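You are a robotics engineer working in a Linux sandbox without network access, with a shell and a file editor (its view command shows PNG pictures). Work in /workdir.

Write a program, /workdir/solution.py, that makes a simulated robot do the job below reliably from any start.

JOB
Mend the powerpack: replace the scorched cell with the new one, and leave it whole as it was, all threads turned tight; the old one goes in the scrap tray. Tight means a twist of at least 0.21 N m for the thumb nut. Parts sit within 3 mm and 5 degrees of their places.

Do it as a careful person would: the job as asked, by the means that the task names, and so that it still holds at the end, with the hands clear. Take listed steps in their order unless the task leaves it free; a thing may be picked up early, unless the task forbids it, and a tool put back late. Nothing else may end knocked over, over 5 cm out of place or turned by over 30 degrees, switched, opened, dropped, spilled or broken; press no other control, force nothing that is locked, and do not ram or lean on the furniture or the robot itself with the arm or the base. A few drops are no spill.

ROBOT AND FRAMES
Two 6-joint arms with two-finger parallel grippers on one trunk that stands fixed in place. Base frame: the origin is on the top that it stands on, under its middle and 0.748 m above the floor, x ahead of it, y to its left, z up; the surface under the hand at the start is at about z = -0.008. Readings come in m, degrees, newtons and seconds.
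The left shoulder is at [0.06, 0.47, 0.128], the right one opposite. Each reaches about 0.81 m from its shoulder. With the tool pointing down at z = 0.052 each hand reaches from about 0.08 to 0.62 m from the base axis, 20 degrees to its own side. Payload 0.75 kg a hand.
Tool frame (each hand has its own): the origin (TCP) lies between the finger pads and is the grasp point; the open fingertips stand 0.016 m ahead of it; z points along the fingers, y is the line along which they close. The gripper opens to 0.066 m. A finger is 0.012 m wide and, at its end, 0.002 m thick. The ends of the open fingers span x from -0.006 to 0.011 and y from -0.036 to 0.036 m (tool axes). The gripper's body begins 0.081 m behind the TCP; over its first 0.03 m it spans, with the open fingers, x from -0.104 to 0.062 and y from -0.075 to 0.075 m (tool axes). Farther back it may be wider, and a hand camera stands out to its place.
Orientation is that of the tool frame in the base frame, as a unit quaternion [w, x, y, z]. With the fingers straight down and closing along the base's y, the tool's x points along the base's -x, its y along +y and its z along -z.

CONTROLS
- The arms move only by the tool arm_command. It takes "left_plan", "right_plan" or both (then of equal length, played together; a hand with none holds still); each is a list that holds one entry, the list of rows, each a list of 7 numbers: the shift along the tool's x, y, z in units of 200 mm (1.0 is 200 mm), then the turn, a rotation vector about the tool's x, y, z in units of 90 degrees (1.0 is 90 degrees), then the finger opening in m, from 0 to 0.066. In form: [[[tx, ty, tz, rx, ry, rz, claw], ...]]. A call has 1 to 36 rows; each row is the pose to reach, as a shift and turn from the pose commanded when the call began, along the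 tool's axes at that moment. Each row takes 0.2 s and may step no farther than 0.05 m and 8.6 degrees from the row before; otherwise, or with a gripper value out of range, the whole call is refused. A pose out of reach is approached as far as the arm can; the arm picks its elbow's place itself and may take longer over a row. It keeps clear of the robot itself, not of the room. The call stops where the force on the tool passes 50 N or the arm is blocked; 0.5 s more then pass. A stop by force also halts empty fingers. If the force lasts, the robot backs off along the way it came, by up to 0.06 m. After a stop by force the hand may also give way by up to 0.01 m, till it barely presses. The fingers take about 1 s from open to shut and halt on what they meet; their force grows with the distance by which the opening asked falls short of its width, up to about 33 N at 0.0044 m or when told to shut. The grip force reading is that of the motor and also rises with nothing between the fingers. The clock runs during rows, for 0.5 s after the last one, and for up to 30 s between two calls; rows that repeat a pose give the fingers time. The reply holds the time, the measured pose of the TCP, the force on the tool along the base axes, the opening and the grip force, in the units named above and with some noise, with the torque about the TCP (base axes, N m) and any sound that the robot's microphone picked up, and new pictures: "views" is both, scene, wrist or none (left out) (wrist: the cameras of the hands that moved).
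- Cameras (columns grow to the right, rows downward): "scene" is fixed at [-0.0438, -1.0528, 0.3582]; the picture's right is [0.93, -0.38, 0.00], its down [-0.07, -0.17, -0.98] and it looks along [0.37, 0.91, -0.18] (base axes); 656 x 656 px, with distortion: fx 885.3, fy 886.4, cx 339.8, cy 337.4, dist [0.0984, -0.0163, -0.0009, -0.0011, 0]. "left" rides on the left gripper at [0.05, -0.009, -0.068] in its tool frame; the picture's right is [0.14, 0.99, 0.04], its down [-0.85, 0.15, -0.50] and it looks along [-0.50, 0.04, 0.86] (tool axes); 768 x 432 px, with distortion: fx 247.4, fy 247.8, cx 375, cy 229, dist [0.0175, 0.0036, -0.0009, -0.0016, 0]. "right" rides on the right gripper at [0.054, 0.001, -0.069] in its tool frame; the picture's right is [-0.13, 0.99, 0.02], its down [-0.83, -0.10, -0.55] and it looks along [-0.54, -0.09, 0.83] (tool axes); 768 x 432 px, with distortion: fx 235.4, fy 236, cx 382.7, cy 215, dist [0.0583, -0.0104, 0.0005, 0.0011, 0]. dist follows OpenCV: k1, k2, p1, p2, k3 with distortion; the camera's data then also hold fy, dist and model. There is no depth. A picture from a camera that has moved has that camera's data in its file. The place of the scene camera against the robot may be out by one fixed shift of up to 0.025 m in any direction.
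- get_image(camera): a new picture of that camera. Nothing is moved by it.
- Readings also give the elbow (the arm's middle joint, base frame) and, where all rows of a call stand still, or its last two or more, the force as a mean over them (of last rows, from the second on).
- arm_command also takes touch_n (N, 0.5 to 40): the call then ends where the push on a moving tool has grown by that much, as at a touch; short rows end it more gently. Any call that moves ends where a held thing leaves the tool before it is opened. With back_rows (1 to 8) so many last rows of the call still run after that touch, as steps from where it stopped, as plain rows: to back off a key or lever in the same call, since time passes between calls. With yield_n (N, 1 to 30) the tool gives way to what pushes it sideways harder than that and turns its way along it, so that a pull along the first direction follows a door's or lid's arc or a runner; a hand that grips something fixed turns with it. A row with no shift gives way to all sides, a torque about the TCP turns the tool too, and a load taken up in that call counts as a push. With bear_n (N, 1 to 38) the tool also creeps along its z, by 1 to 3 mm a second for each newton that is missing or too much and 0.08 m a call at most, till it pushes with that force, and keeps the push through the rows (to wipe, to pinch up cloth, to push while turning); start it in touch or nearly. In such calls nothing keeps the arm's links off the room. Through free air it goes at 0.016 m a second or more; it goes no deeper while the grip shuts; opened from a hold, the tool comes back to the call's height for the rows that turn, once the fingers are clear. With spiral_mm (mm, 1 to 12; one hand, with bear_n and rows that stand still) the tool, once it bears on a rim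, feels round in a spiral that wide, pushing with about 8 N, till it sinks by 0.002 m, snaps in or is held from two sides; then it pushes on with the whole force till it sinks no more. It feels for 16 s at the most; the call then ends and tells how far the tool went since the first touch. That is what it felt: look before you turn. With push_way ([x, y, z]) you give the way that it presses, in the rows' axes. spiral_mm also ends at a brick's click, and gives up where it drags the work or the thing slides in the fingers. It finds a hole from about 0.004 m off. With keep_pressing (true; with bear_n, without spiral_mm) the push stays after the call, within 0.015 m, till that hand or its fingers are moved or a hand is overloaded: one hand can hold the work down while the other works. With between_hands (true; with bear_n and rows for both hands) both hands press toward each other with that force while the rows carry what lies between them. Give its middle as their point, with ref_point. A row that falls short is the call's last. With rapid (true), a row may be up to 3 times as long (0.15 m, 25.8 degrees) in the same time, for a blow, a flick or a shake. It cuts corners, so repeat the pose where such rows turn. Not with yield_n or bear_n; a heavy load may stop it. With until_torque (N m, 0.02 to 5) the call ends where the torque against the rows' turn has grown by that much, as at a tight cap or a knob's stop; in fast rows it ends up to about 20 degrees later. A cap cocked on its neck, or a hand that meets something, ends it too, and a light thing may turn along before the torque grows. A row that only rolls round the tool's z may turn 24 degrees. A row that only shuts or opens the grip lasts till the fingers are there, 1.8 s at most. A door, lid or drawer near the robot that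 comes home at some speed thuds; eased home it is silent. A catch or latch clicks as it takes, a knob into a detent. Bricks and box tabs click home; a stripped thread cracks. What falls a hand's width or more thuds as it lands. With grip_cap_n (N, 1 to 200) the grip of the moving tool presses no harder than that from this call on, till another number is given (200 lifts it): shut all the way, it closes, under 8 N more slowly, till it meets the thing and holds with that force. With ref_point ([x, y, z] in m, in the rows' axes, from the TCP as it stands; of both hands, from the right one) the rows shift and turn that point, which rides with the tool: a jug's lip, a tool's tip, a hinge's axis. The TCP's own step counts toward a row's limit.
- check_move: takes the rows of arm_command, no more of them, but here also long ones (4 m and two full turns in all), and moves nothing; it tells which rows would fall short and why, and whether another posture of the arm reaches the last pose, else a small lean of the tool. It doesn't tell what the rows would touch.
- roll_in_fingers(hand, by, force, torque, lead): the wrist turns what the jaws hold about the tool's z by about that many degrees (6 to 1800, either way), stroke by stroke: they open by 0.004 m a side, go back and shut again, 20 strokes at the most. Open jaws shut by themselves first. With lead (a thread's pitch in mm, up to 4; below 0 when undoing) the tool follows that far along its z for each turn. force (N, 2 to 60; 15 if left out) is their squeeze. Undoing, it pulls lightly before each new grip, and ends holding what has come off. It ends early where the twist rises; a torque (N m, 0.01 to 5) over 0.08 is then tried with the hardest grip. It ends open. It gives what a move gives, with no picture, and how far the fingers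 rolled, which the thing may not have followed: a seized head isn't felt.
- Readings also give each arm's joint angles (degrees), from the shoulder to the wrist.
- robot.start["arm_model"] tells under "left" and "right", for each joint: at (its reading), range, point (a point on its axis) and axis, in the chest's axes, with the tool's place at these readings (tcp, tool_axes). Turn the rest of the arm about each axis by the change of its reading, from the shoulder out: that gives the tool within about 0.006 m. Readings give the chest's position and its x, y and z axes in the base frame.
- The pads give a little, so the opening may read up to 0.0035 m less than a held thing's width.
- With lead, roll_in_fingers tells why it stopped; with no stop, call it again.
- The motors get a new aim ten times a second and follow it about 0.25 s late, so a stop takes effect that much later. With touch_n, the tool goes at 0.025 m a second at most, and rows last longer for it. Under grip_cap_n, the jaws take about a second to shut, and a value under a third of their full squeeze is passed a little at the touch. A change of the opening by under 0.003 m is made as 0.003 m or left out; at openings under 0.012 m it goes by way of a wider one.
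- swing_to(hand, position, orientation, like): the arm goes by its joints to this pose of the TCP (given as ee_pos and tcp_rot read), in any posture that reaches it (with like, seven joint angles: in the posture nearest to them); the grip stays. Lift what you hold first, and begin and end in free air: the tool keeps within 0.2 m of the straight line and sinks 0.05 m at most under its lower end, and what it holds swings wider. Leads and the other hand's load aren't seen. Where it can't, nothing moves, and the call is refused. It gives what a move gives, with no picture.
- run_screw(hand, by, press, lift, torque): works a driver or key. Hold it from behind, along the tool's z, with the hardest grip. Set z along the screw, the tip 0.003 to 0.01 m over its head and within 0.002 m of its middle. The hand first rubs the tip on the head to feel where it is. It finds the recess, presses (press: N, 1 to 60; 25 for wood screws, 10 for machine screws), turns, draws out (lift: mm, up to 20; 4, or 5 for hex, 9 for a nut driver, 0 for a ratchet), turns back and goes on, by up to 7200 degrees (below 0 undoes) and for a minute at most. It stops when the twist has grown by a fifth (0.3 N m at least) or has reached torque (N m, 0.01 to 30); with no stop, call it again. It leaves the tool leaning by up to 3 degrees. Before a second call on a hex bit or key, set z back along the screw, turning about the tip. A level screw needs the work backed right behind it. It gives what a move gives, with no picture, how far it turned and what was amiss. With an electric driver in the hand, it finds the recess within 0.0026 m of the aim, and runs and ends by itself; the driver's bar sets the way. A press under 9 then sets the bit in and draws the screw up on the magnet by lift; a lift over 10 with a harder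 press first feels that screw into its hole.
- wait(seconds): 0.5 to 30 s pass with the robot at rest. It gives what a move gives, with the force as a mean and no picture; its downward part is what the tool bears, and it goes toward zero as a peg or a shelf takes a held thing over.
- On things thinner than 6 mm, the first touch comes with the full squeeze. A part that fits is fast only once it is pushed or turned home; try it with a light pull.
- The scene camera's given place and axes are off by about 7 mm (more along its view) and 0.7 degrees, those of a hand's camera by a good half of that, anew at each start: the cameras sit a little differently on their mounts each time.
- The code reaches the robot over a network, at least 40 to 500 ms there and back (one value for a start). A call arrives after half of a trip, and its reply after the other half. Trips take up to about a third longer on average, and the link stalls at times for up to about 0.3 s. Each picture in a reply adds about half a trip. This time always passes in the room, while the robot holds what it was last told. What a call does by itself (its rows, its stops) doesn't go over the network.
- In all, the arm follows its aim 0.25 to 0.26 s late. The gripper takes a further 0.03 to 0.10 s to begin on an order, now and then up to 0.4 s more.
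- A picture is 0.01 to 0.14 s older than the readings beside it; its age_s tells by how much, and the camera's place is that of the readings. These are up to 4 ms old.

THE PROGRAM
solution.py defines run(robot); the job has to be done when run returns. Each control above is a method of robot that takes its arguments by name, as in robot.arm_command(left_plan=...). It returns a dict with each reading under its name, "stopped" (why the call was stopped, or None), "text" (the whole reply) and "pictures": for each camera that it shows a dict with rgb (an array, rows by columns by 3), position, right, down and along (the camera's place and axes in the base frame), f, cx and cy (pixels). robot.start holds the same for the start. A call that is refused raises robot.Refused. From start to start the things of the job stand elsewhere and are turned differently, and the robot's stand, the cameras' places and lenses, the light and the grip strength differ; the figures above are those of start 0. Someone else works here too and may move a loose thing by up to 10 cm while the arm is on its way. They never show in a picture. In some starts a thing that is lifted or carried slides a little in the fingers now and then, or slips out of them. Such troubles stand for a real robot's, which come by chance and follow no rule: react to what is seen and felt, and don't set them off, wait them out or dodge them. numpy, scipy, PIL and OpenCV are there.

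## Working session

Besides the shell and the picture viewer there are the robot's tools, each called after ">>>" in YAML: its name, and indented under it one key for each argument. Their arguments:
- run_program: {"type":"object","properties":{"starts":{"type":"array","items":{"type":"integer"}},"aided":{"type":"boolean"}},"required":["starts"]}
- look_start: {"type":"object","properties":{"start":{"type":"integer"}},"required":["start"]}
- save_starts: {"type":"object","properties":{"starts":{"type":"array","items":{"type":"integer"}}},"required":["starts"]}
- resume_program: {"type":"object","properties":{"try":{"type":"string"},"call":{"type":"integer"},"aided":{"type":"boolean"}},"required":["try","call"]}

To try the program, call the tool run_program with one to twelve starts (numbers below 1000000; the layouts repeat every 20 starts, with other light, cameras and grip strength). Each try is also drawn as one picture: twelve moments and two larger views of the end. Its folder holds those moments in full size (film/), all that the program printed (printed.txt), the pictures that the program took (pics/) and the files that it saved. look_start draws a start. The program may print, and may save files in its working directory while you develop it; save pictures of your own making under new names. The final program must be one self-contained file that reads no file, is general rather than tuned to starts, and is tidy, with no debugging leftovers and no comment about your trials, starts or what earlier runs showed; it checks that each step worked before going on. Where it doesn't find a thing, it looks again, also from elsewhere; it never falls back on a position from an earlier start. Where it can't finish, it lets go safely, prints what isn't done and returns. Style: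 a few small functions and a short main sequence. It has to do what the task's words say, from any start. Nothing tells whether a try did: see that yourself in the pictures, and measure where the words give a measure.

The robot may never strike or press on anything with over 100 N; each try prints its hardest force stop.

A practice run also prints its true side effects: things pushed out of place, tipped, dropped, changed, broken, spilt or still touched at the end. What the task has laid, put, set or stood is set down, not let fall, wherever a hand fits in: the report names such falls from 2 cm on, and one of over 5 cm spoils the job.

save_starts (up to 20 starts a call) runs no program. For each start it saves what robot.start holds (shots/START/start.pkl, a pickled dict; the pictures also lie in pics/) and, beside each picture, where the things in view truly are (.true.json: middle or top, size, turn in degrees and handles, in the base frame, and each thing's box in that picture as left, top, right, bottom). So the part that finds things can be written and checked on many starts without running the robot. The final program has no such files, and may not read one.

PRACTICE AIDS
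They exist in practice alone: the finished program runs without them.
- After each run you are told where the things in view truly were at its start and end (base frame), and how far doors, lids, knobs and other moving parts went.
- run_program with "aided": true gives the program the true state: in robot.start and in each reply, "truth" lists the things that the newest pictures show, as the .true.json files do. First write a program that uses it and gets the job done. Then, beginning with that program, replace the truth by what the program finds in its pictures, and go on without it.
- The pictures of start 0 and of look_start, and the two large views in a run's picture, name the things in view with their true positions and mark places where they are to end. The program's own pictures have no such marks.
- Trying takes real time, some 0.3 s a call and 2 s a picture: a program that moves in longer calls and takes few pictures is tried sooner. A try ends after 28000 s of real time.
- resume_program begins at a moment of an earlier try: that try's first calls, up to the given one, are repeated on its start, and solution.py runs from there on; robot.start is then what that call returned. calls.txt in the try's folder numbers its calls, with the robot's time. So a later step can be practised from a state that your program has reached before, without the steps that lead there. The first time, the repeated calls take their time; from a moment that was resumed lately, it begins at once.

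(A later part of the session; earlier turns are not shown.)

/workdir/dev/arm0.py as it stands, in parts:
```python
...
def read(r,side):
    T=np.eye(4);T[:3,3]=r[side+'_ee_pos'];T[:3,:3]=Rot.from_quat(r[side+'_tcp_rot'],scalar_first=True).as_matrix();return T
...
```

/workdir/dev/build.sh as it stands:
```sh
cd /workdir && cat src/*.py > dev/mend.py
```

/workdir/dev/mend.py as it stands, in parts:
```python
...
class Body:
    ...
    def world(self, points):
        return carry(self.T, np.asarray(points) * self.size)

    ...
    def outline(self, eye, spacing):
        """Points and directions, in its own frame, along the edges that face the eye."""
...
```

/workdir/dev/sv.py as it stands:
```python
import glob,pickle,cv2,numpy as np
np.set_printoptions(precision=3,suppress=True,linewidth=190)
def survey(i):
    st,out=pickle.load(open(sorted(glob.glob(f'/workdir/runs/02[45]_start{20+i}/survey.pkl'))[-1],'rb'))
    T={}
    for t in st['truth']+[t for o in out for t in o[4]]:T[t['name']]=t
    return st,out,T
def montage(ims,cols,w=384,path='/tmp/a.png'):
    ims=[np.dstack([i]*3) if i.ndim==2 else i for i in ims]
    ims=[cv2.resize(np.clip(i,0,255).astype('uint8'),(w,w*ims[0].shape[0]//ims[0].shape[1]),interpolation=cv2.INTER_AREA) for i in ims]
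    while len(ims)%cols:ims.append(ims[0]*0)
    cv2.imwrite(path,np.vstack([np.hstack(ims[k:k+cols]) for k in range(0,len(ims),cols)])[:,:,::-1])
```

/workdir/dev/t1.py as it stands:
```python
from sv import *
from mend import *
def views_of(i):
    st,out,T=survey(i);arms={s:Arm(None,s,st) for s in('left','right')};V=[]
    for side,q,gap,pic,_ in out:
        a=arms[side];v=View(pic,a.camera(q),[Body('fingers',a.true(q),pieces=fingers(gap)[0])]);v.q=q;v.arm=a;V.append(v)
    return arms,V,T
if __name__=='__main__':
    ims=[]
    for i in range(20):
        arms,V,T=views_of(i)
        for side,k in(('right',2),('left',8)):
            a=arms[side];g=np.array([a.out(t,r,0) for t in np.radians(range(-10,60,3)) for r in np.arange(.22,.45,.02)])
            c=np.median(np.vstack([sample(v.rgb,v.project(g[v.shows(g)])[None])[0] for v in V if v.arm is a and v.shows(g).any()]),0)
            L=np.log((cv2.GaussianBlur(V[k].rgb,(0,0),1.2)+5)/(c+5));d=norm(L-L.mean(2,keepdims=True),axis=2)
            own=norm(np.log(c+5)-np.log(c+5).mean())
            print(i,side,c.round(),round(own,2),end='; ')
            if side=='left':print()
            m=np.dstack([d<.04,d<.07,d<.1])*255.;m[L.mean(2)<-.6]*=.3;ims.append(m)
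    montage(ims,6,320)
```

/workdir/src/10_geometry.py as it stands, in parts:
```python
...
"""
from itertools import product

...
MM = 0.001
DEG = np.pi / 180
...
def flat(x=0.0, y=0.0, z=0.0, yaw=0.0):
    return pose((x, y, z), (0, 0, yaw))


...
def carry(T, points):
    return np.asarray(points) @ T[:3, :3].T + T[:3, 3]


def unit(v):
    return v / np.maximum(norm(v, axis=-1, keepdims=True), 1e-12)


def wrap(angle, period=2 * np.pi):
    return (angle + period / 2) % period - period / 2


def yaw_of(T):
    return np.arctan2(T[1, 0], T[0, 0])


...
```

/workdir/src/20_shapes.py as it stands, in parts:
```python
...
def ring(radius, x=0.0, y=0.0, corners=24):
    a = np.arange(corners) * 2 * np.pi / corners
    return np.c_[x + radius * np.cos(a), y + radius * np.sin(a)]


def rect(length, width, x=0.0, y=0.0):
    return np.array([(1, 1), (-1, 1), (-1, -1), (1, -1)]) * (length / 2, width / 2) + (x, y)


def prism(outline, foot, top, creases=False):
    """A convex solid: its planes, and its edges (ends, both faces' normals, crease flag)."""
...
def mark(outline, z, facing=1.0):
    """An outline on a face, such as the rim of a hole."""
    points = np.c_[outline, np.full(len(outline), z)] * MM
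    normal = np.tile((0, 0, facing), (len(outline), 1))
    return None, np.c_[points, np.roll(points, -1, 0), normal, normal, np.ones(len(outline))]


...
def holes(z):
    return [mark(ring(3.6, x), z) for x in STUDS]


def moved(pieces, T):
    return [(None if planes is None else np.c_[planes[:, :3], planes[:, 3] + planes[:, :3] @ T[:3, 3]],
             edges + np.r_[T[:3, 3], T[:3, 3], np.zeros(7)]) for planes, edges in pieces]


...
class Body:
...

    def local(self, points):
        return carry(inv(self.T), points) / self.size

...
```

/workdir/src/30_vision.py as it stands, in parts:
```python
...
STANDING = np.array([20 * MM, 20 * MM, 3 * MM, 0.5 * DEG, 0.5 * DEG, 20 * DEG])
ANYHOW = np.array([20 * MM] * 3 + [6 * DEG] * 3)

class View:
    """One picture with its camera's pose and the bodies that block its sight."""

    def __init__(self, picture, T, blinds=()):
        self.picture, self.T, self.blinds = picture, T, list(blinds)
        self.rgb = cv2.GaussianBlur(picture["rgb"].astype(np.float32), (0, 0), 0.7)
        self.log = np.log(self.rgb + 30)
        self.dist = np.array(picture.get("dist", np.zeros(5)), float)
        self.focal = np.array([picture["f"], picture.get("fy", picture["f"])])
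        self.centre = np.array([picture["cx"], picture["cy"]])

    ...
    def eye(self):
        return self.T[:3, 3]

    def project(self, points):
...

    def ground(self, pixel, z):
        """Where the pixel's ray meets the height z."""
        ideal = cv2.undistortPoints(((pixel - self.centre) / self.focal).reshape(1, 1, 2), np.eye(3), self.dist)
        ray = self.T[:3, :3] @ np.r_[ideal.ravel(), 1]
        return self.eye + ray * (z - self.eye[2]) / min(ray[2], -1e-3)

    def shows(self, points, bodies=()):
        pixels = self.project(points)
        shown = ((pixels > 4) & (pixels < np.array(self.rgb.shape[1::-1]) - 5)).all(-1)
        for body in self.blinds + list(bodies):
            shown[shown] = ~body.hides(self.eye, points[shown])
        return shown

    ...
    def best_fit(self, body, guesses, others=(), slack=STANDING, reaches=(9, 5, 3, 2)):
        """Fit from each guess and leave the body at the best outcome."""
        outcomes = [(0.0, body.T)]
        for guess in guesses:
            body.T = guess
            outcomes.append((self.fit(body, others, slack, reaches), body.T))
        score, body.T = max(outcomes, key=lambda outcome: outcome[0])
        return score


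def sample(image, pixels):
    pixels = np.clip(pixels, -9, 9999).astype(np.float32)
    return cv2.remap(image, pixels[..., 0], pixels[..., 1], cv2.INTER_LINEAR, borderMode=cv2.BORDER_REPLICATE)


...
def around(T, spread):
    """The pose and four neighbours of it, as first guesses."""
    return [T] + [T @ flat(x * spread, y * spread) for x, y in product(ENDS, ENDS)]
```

View /tmp/a.png

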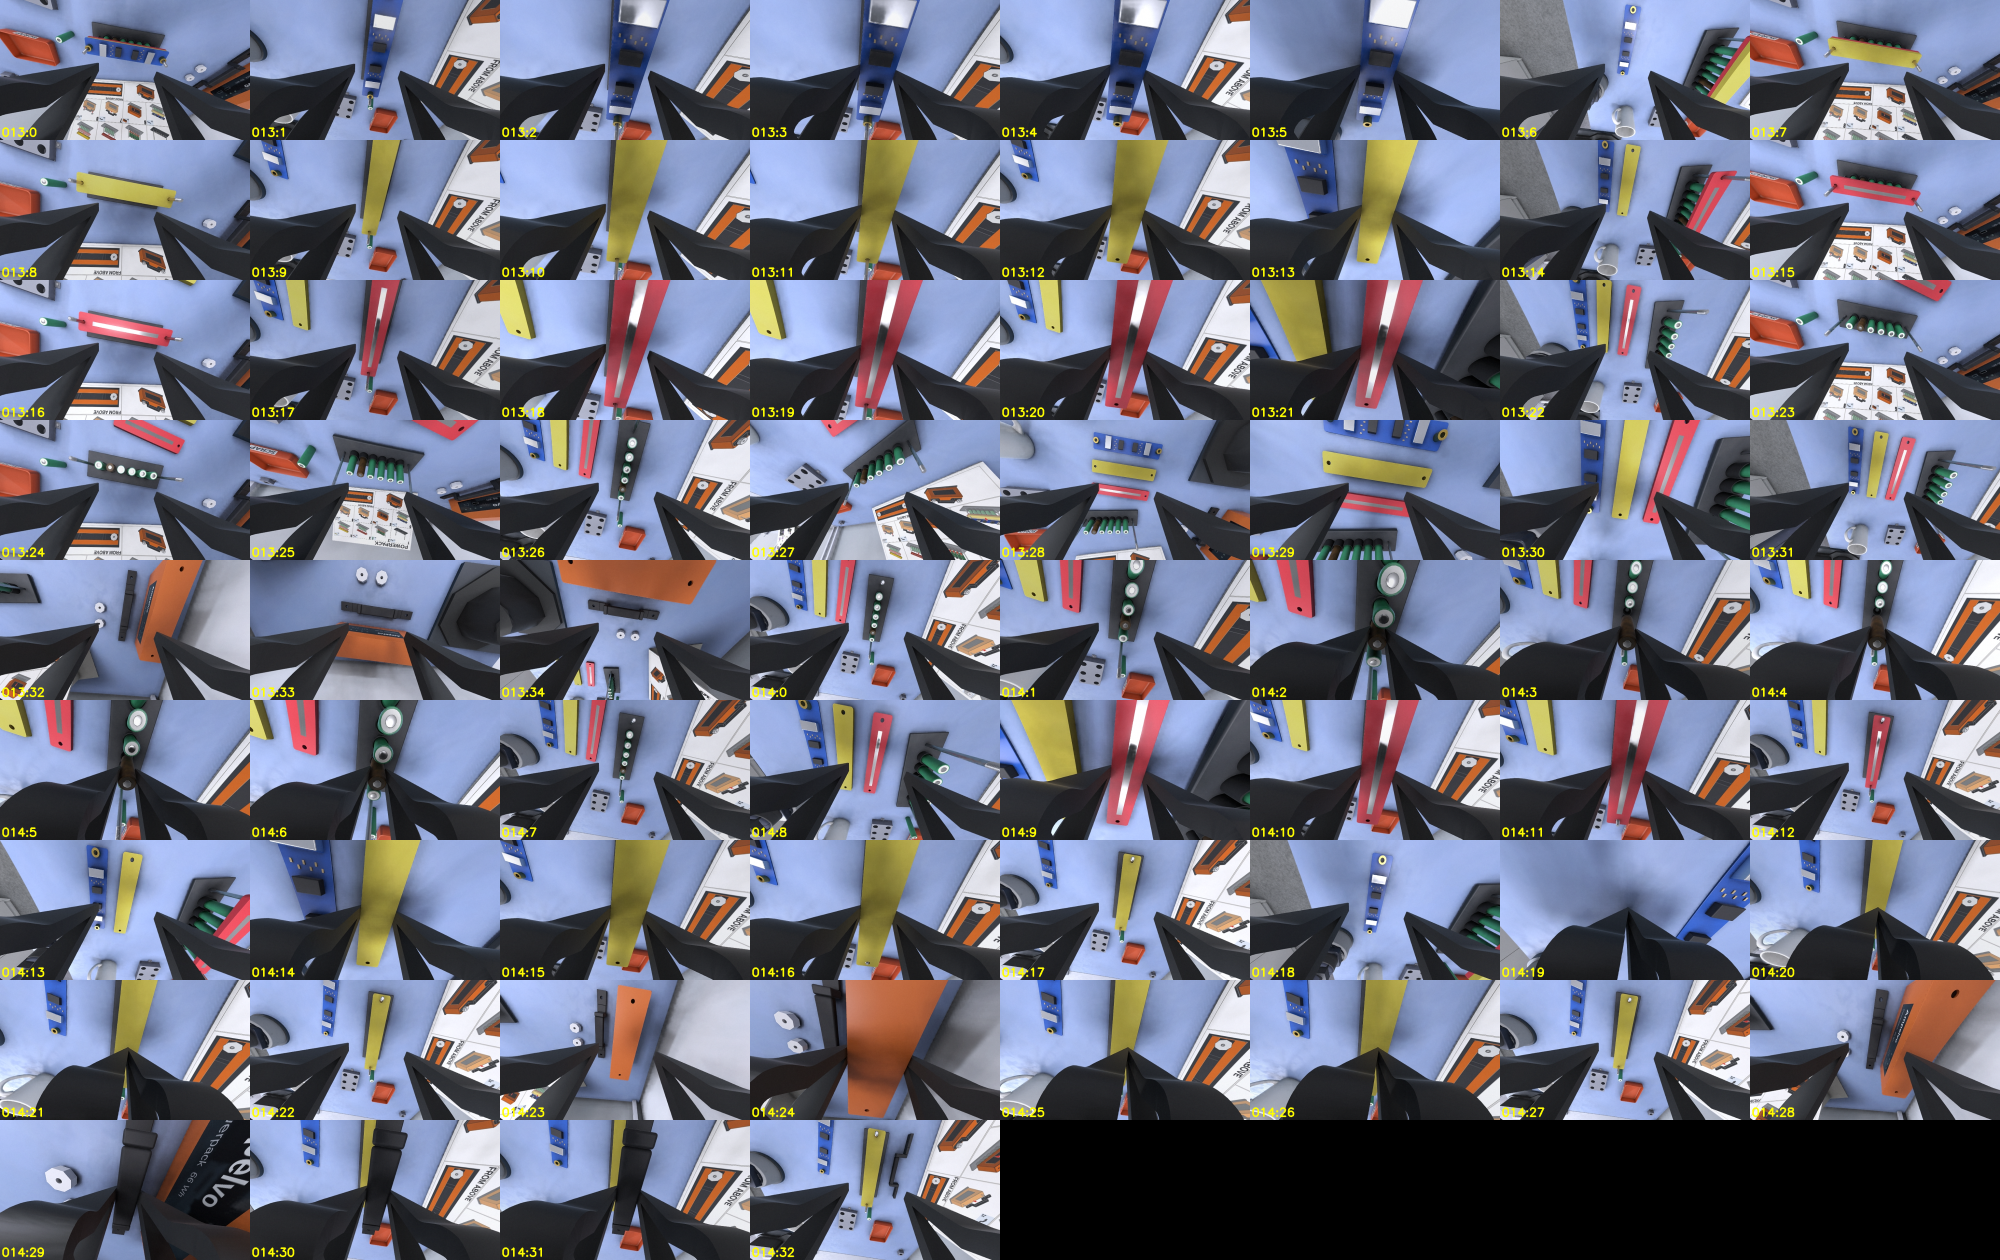

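```bash
cd /workdir && python3 - <<'EOF'
s=open('src/20_shapes.py').read()
old=s[s.index("def moved("):s.index("    def local(self")]
new='''def moved(pieces, x=0.0, z=0.0):
    shift = np.array([x, 0, z]) * MM
    return [(None if planes is None else np.c_[planes[:, :3], planes[:, 3] + planes[:, :3] @ shift],
             edges + np.r_[shift, shift, np.zeros(7)]) for planes, edges in pieces]


ENDS = (1, -1)
STUDS = (88.0, -88.0)
STUD_TOP = 129.5
SEATS = (np.arange(6) - 2.5) * 25
SHAPES = {
    "base": [prism(rect(219.5, 71.6), 0, 9.8)] + [prism(ring(2.75, x), 10, 128.5) for x in STUDS]
            + [prism(ring(11.8, x), 10, 27.5) for x in SEATS],
    "bar": [prism(rect(196, 36), 0, 8, True), mark(rect(140.5, 8.4), 8)] + holes(8),
    "pad": [prism(rect(196, 36), 0, 10, True)] + holes(10),
    "board": [prism(rect(195.7, 39.9), 0, 3)] + [prism(ring(7, x), 3, 13, True) for x in STUDS] + holes(13)
             + [prism(rect(15.8, 29.8, 55 * e), 3, 12.2, True) for e in ENDS]
             + [prism(rect(13.8, 21.8, 20 * e), 3, 10.2) for e in ENDS],
    "hood": [prism(rect(211.8, 55.8), 0, 99, True)] + holes(99),
    "handle": [prism(rect(85, 23.5), 24.4, 33.4)] + [prism(rect(11.2, 23.3, 48.1 * e), 0, 33.7) for e in ENDS]
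              + [prism(rect(50.1, 23.9, 78.8 * e), 0, 7.6) for e in ENDS] + holes(8),
    "nut": [prism(ring(14.6, corners=8), 0, 16.5, True), mark(ring(3.1), 16.5), mark(ring(3.1), 0, -1)],
    "cell": [prism(ring(9), 0, 63.7, True)],
    "tray": [prism(rect(135, 96), 0, 29)],
}
SHAPES["old cell"] = SHAPES["cell"]
SHAPES["pack"] = (SHAPES["base"][:1] + moved(SHAPES["hood"][:1], z=10) + moved(SHAPES["handle"], z=109)
                  + [piece for x in STUDS for piece in (prism(ring(14.1, x), 117.5, 134), mark(ring(3, x), 134))])


class Body:
    """A rigid thing: convex solids and edges, a pose and a size factor."""

    def __init__(self, kind, T, size=1.0, pieces=None):
        pieces = pieces or SHAPES[kind]
        self.kind, self.T, self.size = kind, T, size
        self.solids = [planes for planes, _ in pieces if planes is not None]
        self.edges = np.vstack([edges for _, edges in pieces])

    def filling(self, counts, margin=0.0):
        """A lattice that fills its bounding box, in its own frame."""
        corners = self.edges[:, :3]
        return lattice(*map(np.linspace, corners.min(0) - margin, corners.max(0) + margin, counts))

'''
s=s.replace(old,new);open('src/20_shapes.py','w').write(s)
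s=open('src/10_geometry.py').read()
s=s.replace('''def unit(v):''','''def lattice(*axes):
    return np.stack(np.meshgrid(*axes, indexing="ij"), -1).reshape(-1, len(axes))


def unit(v):''');open('src/10_geometry.py','w').write(s)
s=open('src/30_vision.py').read()
old=s[s.index("    def ground("):s.index("    def shows(")]
s=s.replace(old,'')
s=s.replace('''

class View:''','''
COLOURS = {  # hue and its spread in degrees, least saturation, range of brightness against the table
    "pack": (18, 25, 0.35, 0.2, 9), "hood": (18, 25, 0.35, 0.2, 9), "tray": (0, 30, 0.35, 0.3, 9),
    "bar": (355, 25, 0.3, 0.3, 9), "pad": (52, 25, 0.3, 0.3, 9), "board": (222, 30, 0.4, 0.3, 9),
    "cell": (155, 35, 0.25, 0.15, 1.2), "old cell": (0, 180, 0, 0, 0.6), "handle": (0, 180, 0, 0, 0.6),
    "base": (0, 180, 0, 0, 0.7), "nut": (0, 180, 0, 0.6, 9),
}


class View:''')
s=s.replace('''

def sample(''','''
    @cached_property
    def tint(self):
        """Each pixel's log colour against the table top, which is bluish."""
        ground = lattice(np.arange(0.1, 0.44, 0.01), np.arange(-0.55, 0.55, 0.01), [0])
        colours = np.r_[sample(self.rgb, self.project(ground)[None])[0][self.shows(ground)], [(120, 140, 160)]]
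        table = np.median(colours[colours[:, 2] > colours[:, 0] + 8], axis=0)
        return np.log((cv2.GaussianBlur(self.rgb, (0, 0), 0.8) + 5) / (table + 5))

    @cached_property
    def bare(self):
        """The mask of the bare table top."""
        alike = (self.tint.std(2) < 0.045) & (self.tint.mean(2) > -0.8)
        return cv2.morphologyEx(alike.astype(np.float32), cv2.MORPH_OPEN, np.ones((5, 5)))

    def coloured(self, kind):
        hue, spread, saturation, darkest, brightest = COLOURS[kind]
        hsv, brightness = cv2.cvtColor(self.rgb, cv2.COLOR_RGB2HSV), np.exp(self.tint.mean(2))
        mask = ((np.abs(wrap(hsv[..., 0] - hue, 360)) <= spread) & (hsv[..., 1] >= saturation)
                & (brightness > darkest) & (brightness < brightest))
        return np.pad((mask * (1 - self.bare))[1:-1, 1:-1], 1)

    def search(self, body, rest, near, radius):
        """The likeliest poses near a place, with scores: trial poses climb onto the body's colour."""
        mask = self.coloured(body.kind)
        inner, outer = (carry(rest, body.filling(counts, margin) * body.size)
                        for counts, margin in (((7, 3, 3), -3 * MM), ((5, 2, 2), 6 * MM)))
        seeds = lattice(*(np.arange(c - radius, c + radius, 0.008) for c in near[:2]), [inner[:, 2].mean()])
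        seeds = seeds[self.shows(seeds) & (sample(mask, self.project(seeds)[None])[0] > 0.5)]
        if not len(seeds):
            return []
        chance, ground = np.random.default_rng(0), (1 - mask + 2 * self.bare) / 3
        trials, scores = np.c_[chance.choice(seeds, 300)[:, :2], chance.uniform(0, np.pi, 300)], np.zeros(300)
        for stride in np.geomspace(1, 0.08, 30):
            x, y, yaw = (trials + chance.normal(size=trials.shape) * (0.015, 0.015, 0.4) * stride).T[:, :, None]
            score = 1
            for image, (u, v, z) in ((mask, inner.T), (ground, outer.T)):
                points = [x + u * np.cos(yaw) - v * np.sin(yaw), y + u * np.sin(yaw) + v * np.cos(yaw), z + 0 * x]
                score = score * sample(image, self.project(np.stack(points, -1))).mean(1)
            trials[score > scores], scores = np.c_[x, y, yaw][score > scores], np.maximum(score, scores)
        found = []
        while len(found) < 3 and scores.max() > 0.1:
            x, y, yaw = trials[scores.argmax()]
            found.append((scores.max(), flat(x, y, 0, yaw) @ rest))
            scores[norm(trials[:, :2] - (x, y), axis=1) < 0.025] = 0
        return found


def sample(''')
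s=s.replace("return score\n\n\n    @cached","return score\n\n    @cached")
open('src/30_vision.py','w').write(s)
s=open('src/10_geometry.py').read()
s=s.replace("from itertools import product","from functools import cached_property\nfrom itertools import product");open('src/10_geometry.py','w').write(s)
EOF
sh dev/build.sh; cd dev; cat > t2.py <<'EOF'
from t1 import *
import time,sys
N={'pack':'powerpack base','tray':'scrap tray','cell':'cell'}
for i in range(20):
    arms,V,T=views_of(i);t0=time.time()
    for kind in sys.argv[1:]:
        c=np.array(T[N[kind]]['centre']);good=[];bad=[(0,0,0,0)]
        for k,v in enumerate(V):
            if kind=='pack' and k<5:continue
            b=Body(kind,np.eye(4),1.)
            for sc,G in v.search(b,flat(z=-.005),(.3,0),.5):
                e=v.best_fit(b,around(G,5*MM) if kind=='pack' else [G],slack=ANYHOW if kind=='pack' else STANDING)
                (good if norm(b.T[:2,3]-c[:2])<.06 and (kind!='pack' or abs(wrap(yaw_of(b.T)-T[N[kind]]['yaw']*DEG,np.pi))<.2) else bad).append((round(float(sc*e),2),round(float(sc),2),round(float(e),2),k))
        print(i,kind,sorted(good)[::-1][:3],'BAD',max(bad),round(time.time()-t0,1))
EOF
python3 t2.py pack tray cell
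```

```text
0 pack [(0.09, 0.27, 0.34, 7), (0.07, 0.26, 0.26, 7)] BAD (0.08, 0.29, 0.26, 7) 1.0
0 tray [(0.33, 0.62, 0.53, 6), (0.27, 0.57, 0.47, 2), (0.26, 0.56, 0.47, 6)] BAD (0.23, 0.62, 0.37, 1) 1.7
0 cell [(0.49, 0.59, 0.82, 1), (0.41, 0.67, 0.61, 3), (0.4, 0.54, 0.74, 0)] BAD (0.04, 0.11, 0.36, 6) 2.2
1 pack [(0.28, 0.31, 0.88, 9), (0.2, 0.27, 0.74, 8), (0.16, 0.36, 0.45, 7)] BAD (0.05, 0.32, 0.16, 6) 1.1
1 tray [(0.35, 0.57, 0.61, 9), (0.3, 0.6, 0.49, 6), (0.3, 0.53, 0.57, 8)] BAD (0.25, 0.56, 0.44, 5) 1.9
1 cell [(0.57, 0.86, 0.67, 1), (0.54, 0.82, 0.66, 0), (0.47, 0.79, 0.59, 2)] BAD (0.47, 0.67, 0.71, 6) 2.3
2 pack [(0.09, 0.32, 0.27, 7), (0.08, 0.35, 0.24, 8), (0.08, 0.29, 0.29, 7)] BAD (0.07, 0.31, 0.21, 7) 1.2
2 tray [(0.43, 0.57, 0.76, 3), (0.26, 0.56, 0.46, 6), (0.26, 0.45, 0.58, 5)] BAD (0.24, 0.47, 0.51, 2) 2.0
2 cell [(0.65, 0.87, 0.74, 1), (0.62, 0.82, 0.76, 2), (0.54, 0.81, 0.67, 3)] BAD (0.05, 0.33, 0.16, 0) 2.5
3 pack [(0.31, 0.34, 0.91, 8), (0.21, 0.33, 0.62, 8), (0.14, 0.29, 0.48, 8)] BAD (0.08, 0.32, 0.26, 7) 1.2
3 tray [(0.48, 0.81, 0.59, 3), (0.33, 0.72, 0.46, 2), (0.32, 0.54, 0.59, 1)] BAD (0.18, 0.52, 0.35, 7) 1.9
3 cell [(0.52, 0.81, 0.64, 9), (0.51, 0.78, 0.65, 2), (0.49, 0.77, 0.64, 3)] BAD (0.32, 0.67, 0.48, 9) 2.2
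4 pack [(0.1, 0.35, 0.29, 7), (0.09, 0.26, 0.35, 8), (0.05, 0.23, 0.24, 8)] BAD (0.1, 0.33, 0.3, 6) 1.3
4 tray [(0.35, 0.52, 0.66, 7), (0.31, 0.55, 0.57, 4), (0.31, 0.49, 0.62, 2)] BAD (0.33, 0.49, 0.67, 6) 2.0
4 cell [(0.5, 0.73, 0.68, 2), (0.49, 0.76, 0.65, 4), (0.4, 0.66, 0.6, 7)] BAD (0.04, 0.33, 0.12, 0) 2.5
5 pack [(0.17, 0.34, 0.5, 7), (0.12, 0.35, 0.35, 8), (0.12, 0.32, 0.37, 8)] BAD (0.11, 0.3, 0.36, 8) 1.2
5 tray [(0.57, 0.66, 0.86, 3), (0.44, 0.62, 0.7, 2), (0.43, 0.58, 0.75, 1)] BAD (0.21, 0.34, 0.61, 8) 2.0
5 cell [(0.65, 0.86, 0.76, 1), (0.59, 0.79, 0.75, 2), (0.55, 0.79, 0.7, 7)] BAD (0.13, 0.28, 0.48, 5) 2.5
6 pack [(0.1, 0.31, 0.34, 9), (0.09, 0.33, 0.29, 9), (0.08, 0.31, 0.26, 9)] BAD (0.09, 0.33, 0.26, 7) 1.2
6 tray [(0.62, 0.8, 0.78, 4), (0.38, 0.69, 0.55, 2), (0.36, 0.54, 0.67, 8)] BAD (0.2, 0.51, 0.4, 0) 1.9
6 cell [(0.64, 0.84, 0.76, 7), (0.57, 0.76, 0.75, 8), (0.52, 0.7, 0.73, 9)] BAD (0.1, 0.44, 0.22, 2) 2.4
7 pack [(0.21, 0.29, 0.72, 9), (0.11, 0.3, 0.36, 6), (0.11, 0.3, 0.35, 7)] BAD (0.09, 0.32, 0.28, 6) 1.1
7 tray [(0.42, 0.75, 0.57, 2), (0.39, 0.59, 0.66, 1), (0.38, 0.58, 0.65, 0)] BAD (0.2, 0.5, 0.4, 9) 1.8
7 cell [(0.59, 0.78, 0.76, 6), (0.58, 0.83, 0.69, 2), (0.57, 0.81, 0.7, 7)] BAD (0.15, 0.67, 0.22, 1) 2.3
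8 pack [(0.15, 0.37, 0.42, 7), (0.12, 0.34, 0.36, 6), (0.12, 0.32, 0.38, 7)] BAD (0.1, 0.41, 0.24, 9) 1.3
8 tray [(0.42, 0.75, 0.56, 9), (0.38, 0.69, 0.55, 4), (0.36, 0.56, 0.64, 7)] BAD (0.21, 0.59, 0.36, 1) 2.0
8 cell [(0.57, 0.75, 0.76, 7), (0.52, 0.67, 0.78, 7), (0.48, 0.76, 0.63, 9)] BAD (0, 0, 0, 0) 2.3
9 pack [(0.11, 0.25, 0.44, 8), (0.06, 0.26, 0.23, 7)] BAD (0.08, 0.36, 0.22, 5) 1.1
9 tray [(0.36, 0.61, 0.6, 2), (0.31, 0.47, 0.66, 1), (0.07, 0.4, 0.18, 6)] BAD (0.19, 0.44, 0.42, 0) 1.7
9 cell [(0.46, 0.84, 0.54, 7), (0.45, 0.82, 0.54, 6), (0.44, 0.71, 0.62, 9)] BAD (0.48, 0.83, 0.58, 2) 2.3
10 pack [(0.14, 0.2, 0.7, 9), (0.12, 0.26, 0.46, 8), (0.11, 0.27, 0.4, 7)] BAD (0.08, 0.25, 0.31, 7) 1.2
10 tray [(0.4, 0.74, 0.53, 9), (0.38, 0.51, 0.75, 2), (0.36, 0.72, 0.5, 9)] BAD (0.18, 0.46, 0.39, 5) 1.9
10 cell [(0.49, 0.66, 0.74, 2), (0.46, 0.67, 0.68, 1), (0.36, 0.53, 0.68, 3)] BAD (0.09, 0.2, 0.43, 0) 2.4
11 pack [(0.13, 0.37, 0.35, 9), (0.1, 0.32, 0.33, 8), (0.08, 0.3, 0.27, 8)] BAD (0.08, 0.27, 0.29, 6) 1.1
11 tray [(0.56, 0.69, 0.81, 2), (0.42, 0.61, 0.68, 3), (0.4, 0.54, 0.73, 1)] BAD (0.19, 0.53, 0.35, 8) 1.9
11 cell [(0.47, 0.69, 0.69, 2), (0.47, 0.69, 0.68, 1), (0.42, 0.66, 0.64, 0)] BAD (0.05, 0.29, 0.16, 6) 2.3
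12 pack [(0.19, 0.33, 0.58, 6), (0.13, 0.35, 0.38, 8), (0.12, 0.34, 0.35, 7)] BAD (0.14, 0.33, 0.42, 8) 1.2
12 tray [(0.37, 0.74, 0.5, 4), (0.35, 0.79, 0.44, 9), (0.32, 0.51, 0.62, 3)] BAD (0.22, 0.41, 0.53, 8) 1.9
12 cell [(0.53, 0.79, 0.67, 4), (0.4, 0.66, 0.61, 8), (0.22, 0.6, 0.37, 8)] BAD (0.28, 0.44, 0.63, 8) 2.2
13 pack [(0.2, 0.28, 0.72, 8), (0.14, 0.22, 0.67, 9), (0.11, 0.28, 0.38, 7)] BAD (0.07, 0.19, 0.34, 5) 1.2
13 tray [(0.31, 0.63, 0.49, 1), (0.22, 0.36, 0.6, 8), (0.2, 0.54, 0.37, 0)] BAD (0.18, 0.5, 0.36, 9) 1.9
13 cell [(0.45, 0.67, 0.68, 2), (0.44, 0.65, 0.67, 3), (0.4, 0.64, 0.63, 8)] BAD (0.03, 0.23, 0.15, 6) 2.4
14 pack [(0.12, 0.39, 0.31, 6), (0.12, 0.35, 0.35, 6), (0.12, 0.33, 0.37, 8)] BAD (0.12, 0.31, 0.38, 8) 1.2
14 tray [(0.46, 0.71, 0.65, 1), (0.44, 0.58, 0.75, 2), (0.42, 0.78, 0.54, 0)] BAD (0.28, 0.43, 0.64, 6) 1.9
14 cell [(0.58, 0.81, 0.72, 2), (0.57, 0.8, 0.71, 1), (0.46, 0.82, 0.56, 3)] BAD (0.45, 0.73, 0.62, 7) 2.4
15 pack [(0.26, 0.45, 0.59, 7), (0.26, 0.42, 0.63, 6), (0.15, 0.41, 0.37, 7)] BAD (0.11, 0.35, 0.32, 9) 1.1
15 tray [(0.47, 0.7, 0.67, 4), (0.4, 0.66, 0.6, 8), (0.36, 0.6, 0.61, 9)] BAD (0.18, 0.59, 0.31, 5) 1.8
15 cell [(0.38, 0.76, 0.51, 4), (0.25, 0.49, 0.52, 8), (0.18, 0.66, 0.28, 8)] BAD (0.1, 0.57, 0.17, 9) 2.3
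16 pack [(0.12, 0.31, 0.37, 6), (0.06, 0.22, 0.28, 9)] BAD (0.07, 0.28, 0.26, 6) 1.2
16 tray [(0.47, 0.84, 0.56, 2), (0.35, 0.44, 0.78, 3), (0.27, 0.67, 0.4, 1)] BAD (0.17, 0.27, 0.64, 4) 1.9
16 cell [(0.37, 0.78, 0.48, 3), (0.35, 0.66, 0.54, 7), (0.33, 0.67, 0.49, 4)] BAD (0.14, 0.56, 0.26, 7) 2.2
17 pack [] BAD (0.1, 0.36, 0.27, 6) 1.2
17 tray [(0.47, 0.66, 0.71, 3), (0.41, 0.55, 0.74, 1), (0.4, 0.5, 0.81, 2)] BAD (0.24, 0.45, 0.52, 1) 1.9
17 cell [(0.46, 0.7, 0.66, 4), (0.44, 0.62, 0.72, 8), (0.24, 0.36, 0.66, 8)] BAD (0, 0, 0, 0) 2.1
18 pack [(0.2, 0.4, 0.51, 9), (0.2, 0.3, 0.66, 6), (0.12, 0.32, 0.38, 7)] BAD (0.08, 0.38, 0.2, 9) 1.1
18 tray [(0.37, 0.58, 0.64, 1), (0.33, 0.6, 0.54, 3), (0.3, 0.51, 0.6, 0)] BAD (0.19, 0.53, 0.36, 9) 1.8
18 cell [(0.55, 0.77, 0.72, 2), (0.49, 0.75, 0.65, 3), (0.46, 0.79, 0.58, 8)] BAD (0.6, 0.89, 0.68, 7) 2.2
19 pack [(0.09, 0.27, 0.33, 6), (0.06, 0.25, 0.25, 5)] BAD (0.07, 0.27, 0.27, 8) 1.1
19 tray [(0.42, 0.63, 0.68, 2), (0.42, 0.63, 0.67, 8), (0.33, 0.53, 0.62, 0)] BAD (0.4, 0.67, 0.61, 8) 1.8
19 cell [(0.48, 0.8, 0.6, 4), (0.44, 0.65, 0.67, 7), (0.42, 0.59, 0.71, 2)] BAD (0.31, 0.57, 0.55, 0) 2.3
```

```bash
cd /workdir/dev; cat >> sv.py <<'EOF'
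def draw(im,v,b,col=(0,255,0),others=()):
    p,_=b.outline(v.eye,3/v.focal[0]);p=b.world(p);p=p[v.shows(p,[b,*others])]
    for x,y in v.project(p):im[int(round(y)),int(round(x))]=col;im[int(round(y))+1,int(round(x))]=col
EOF
cat > t3.py <<'EOF'
from t1 import *
ims=[]
for i in (0,2,4,6,9,17):
    arms,V,T=views_of(i)
    for v in V[6:]:
        b=Body('pack',np.eye(4),1.);im=v.picture['rgb'].copy()
        for (sc,G),c in zip(v.search(b,flat(z=-.005),(.3,0),.5),((0,255,0),(255,255,0))):
            b.T=G;draw(im,v,b,c)
        ims.append(im)
montage(ims,4,500)
EOF
python3 t3.py
```

```text
(no output)
```

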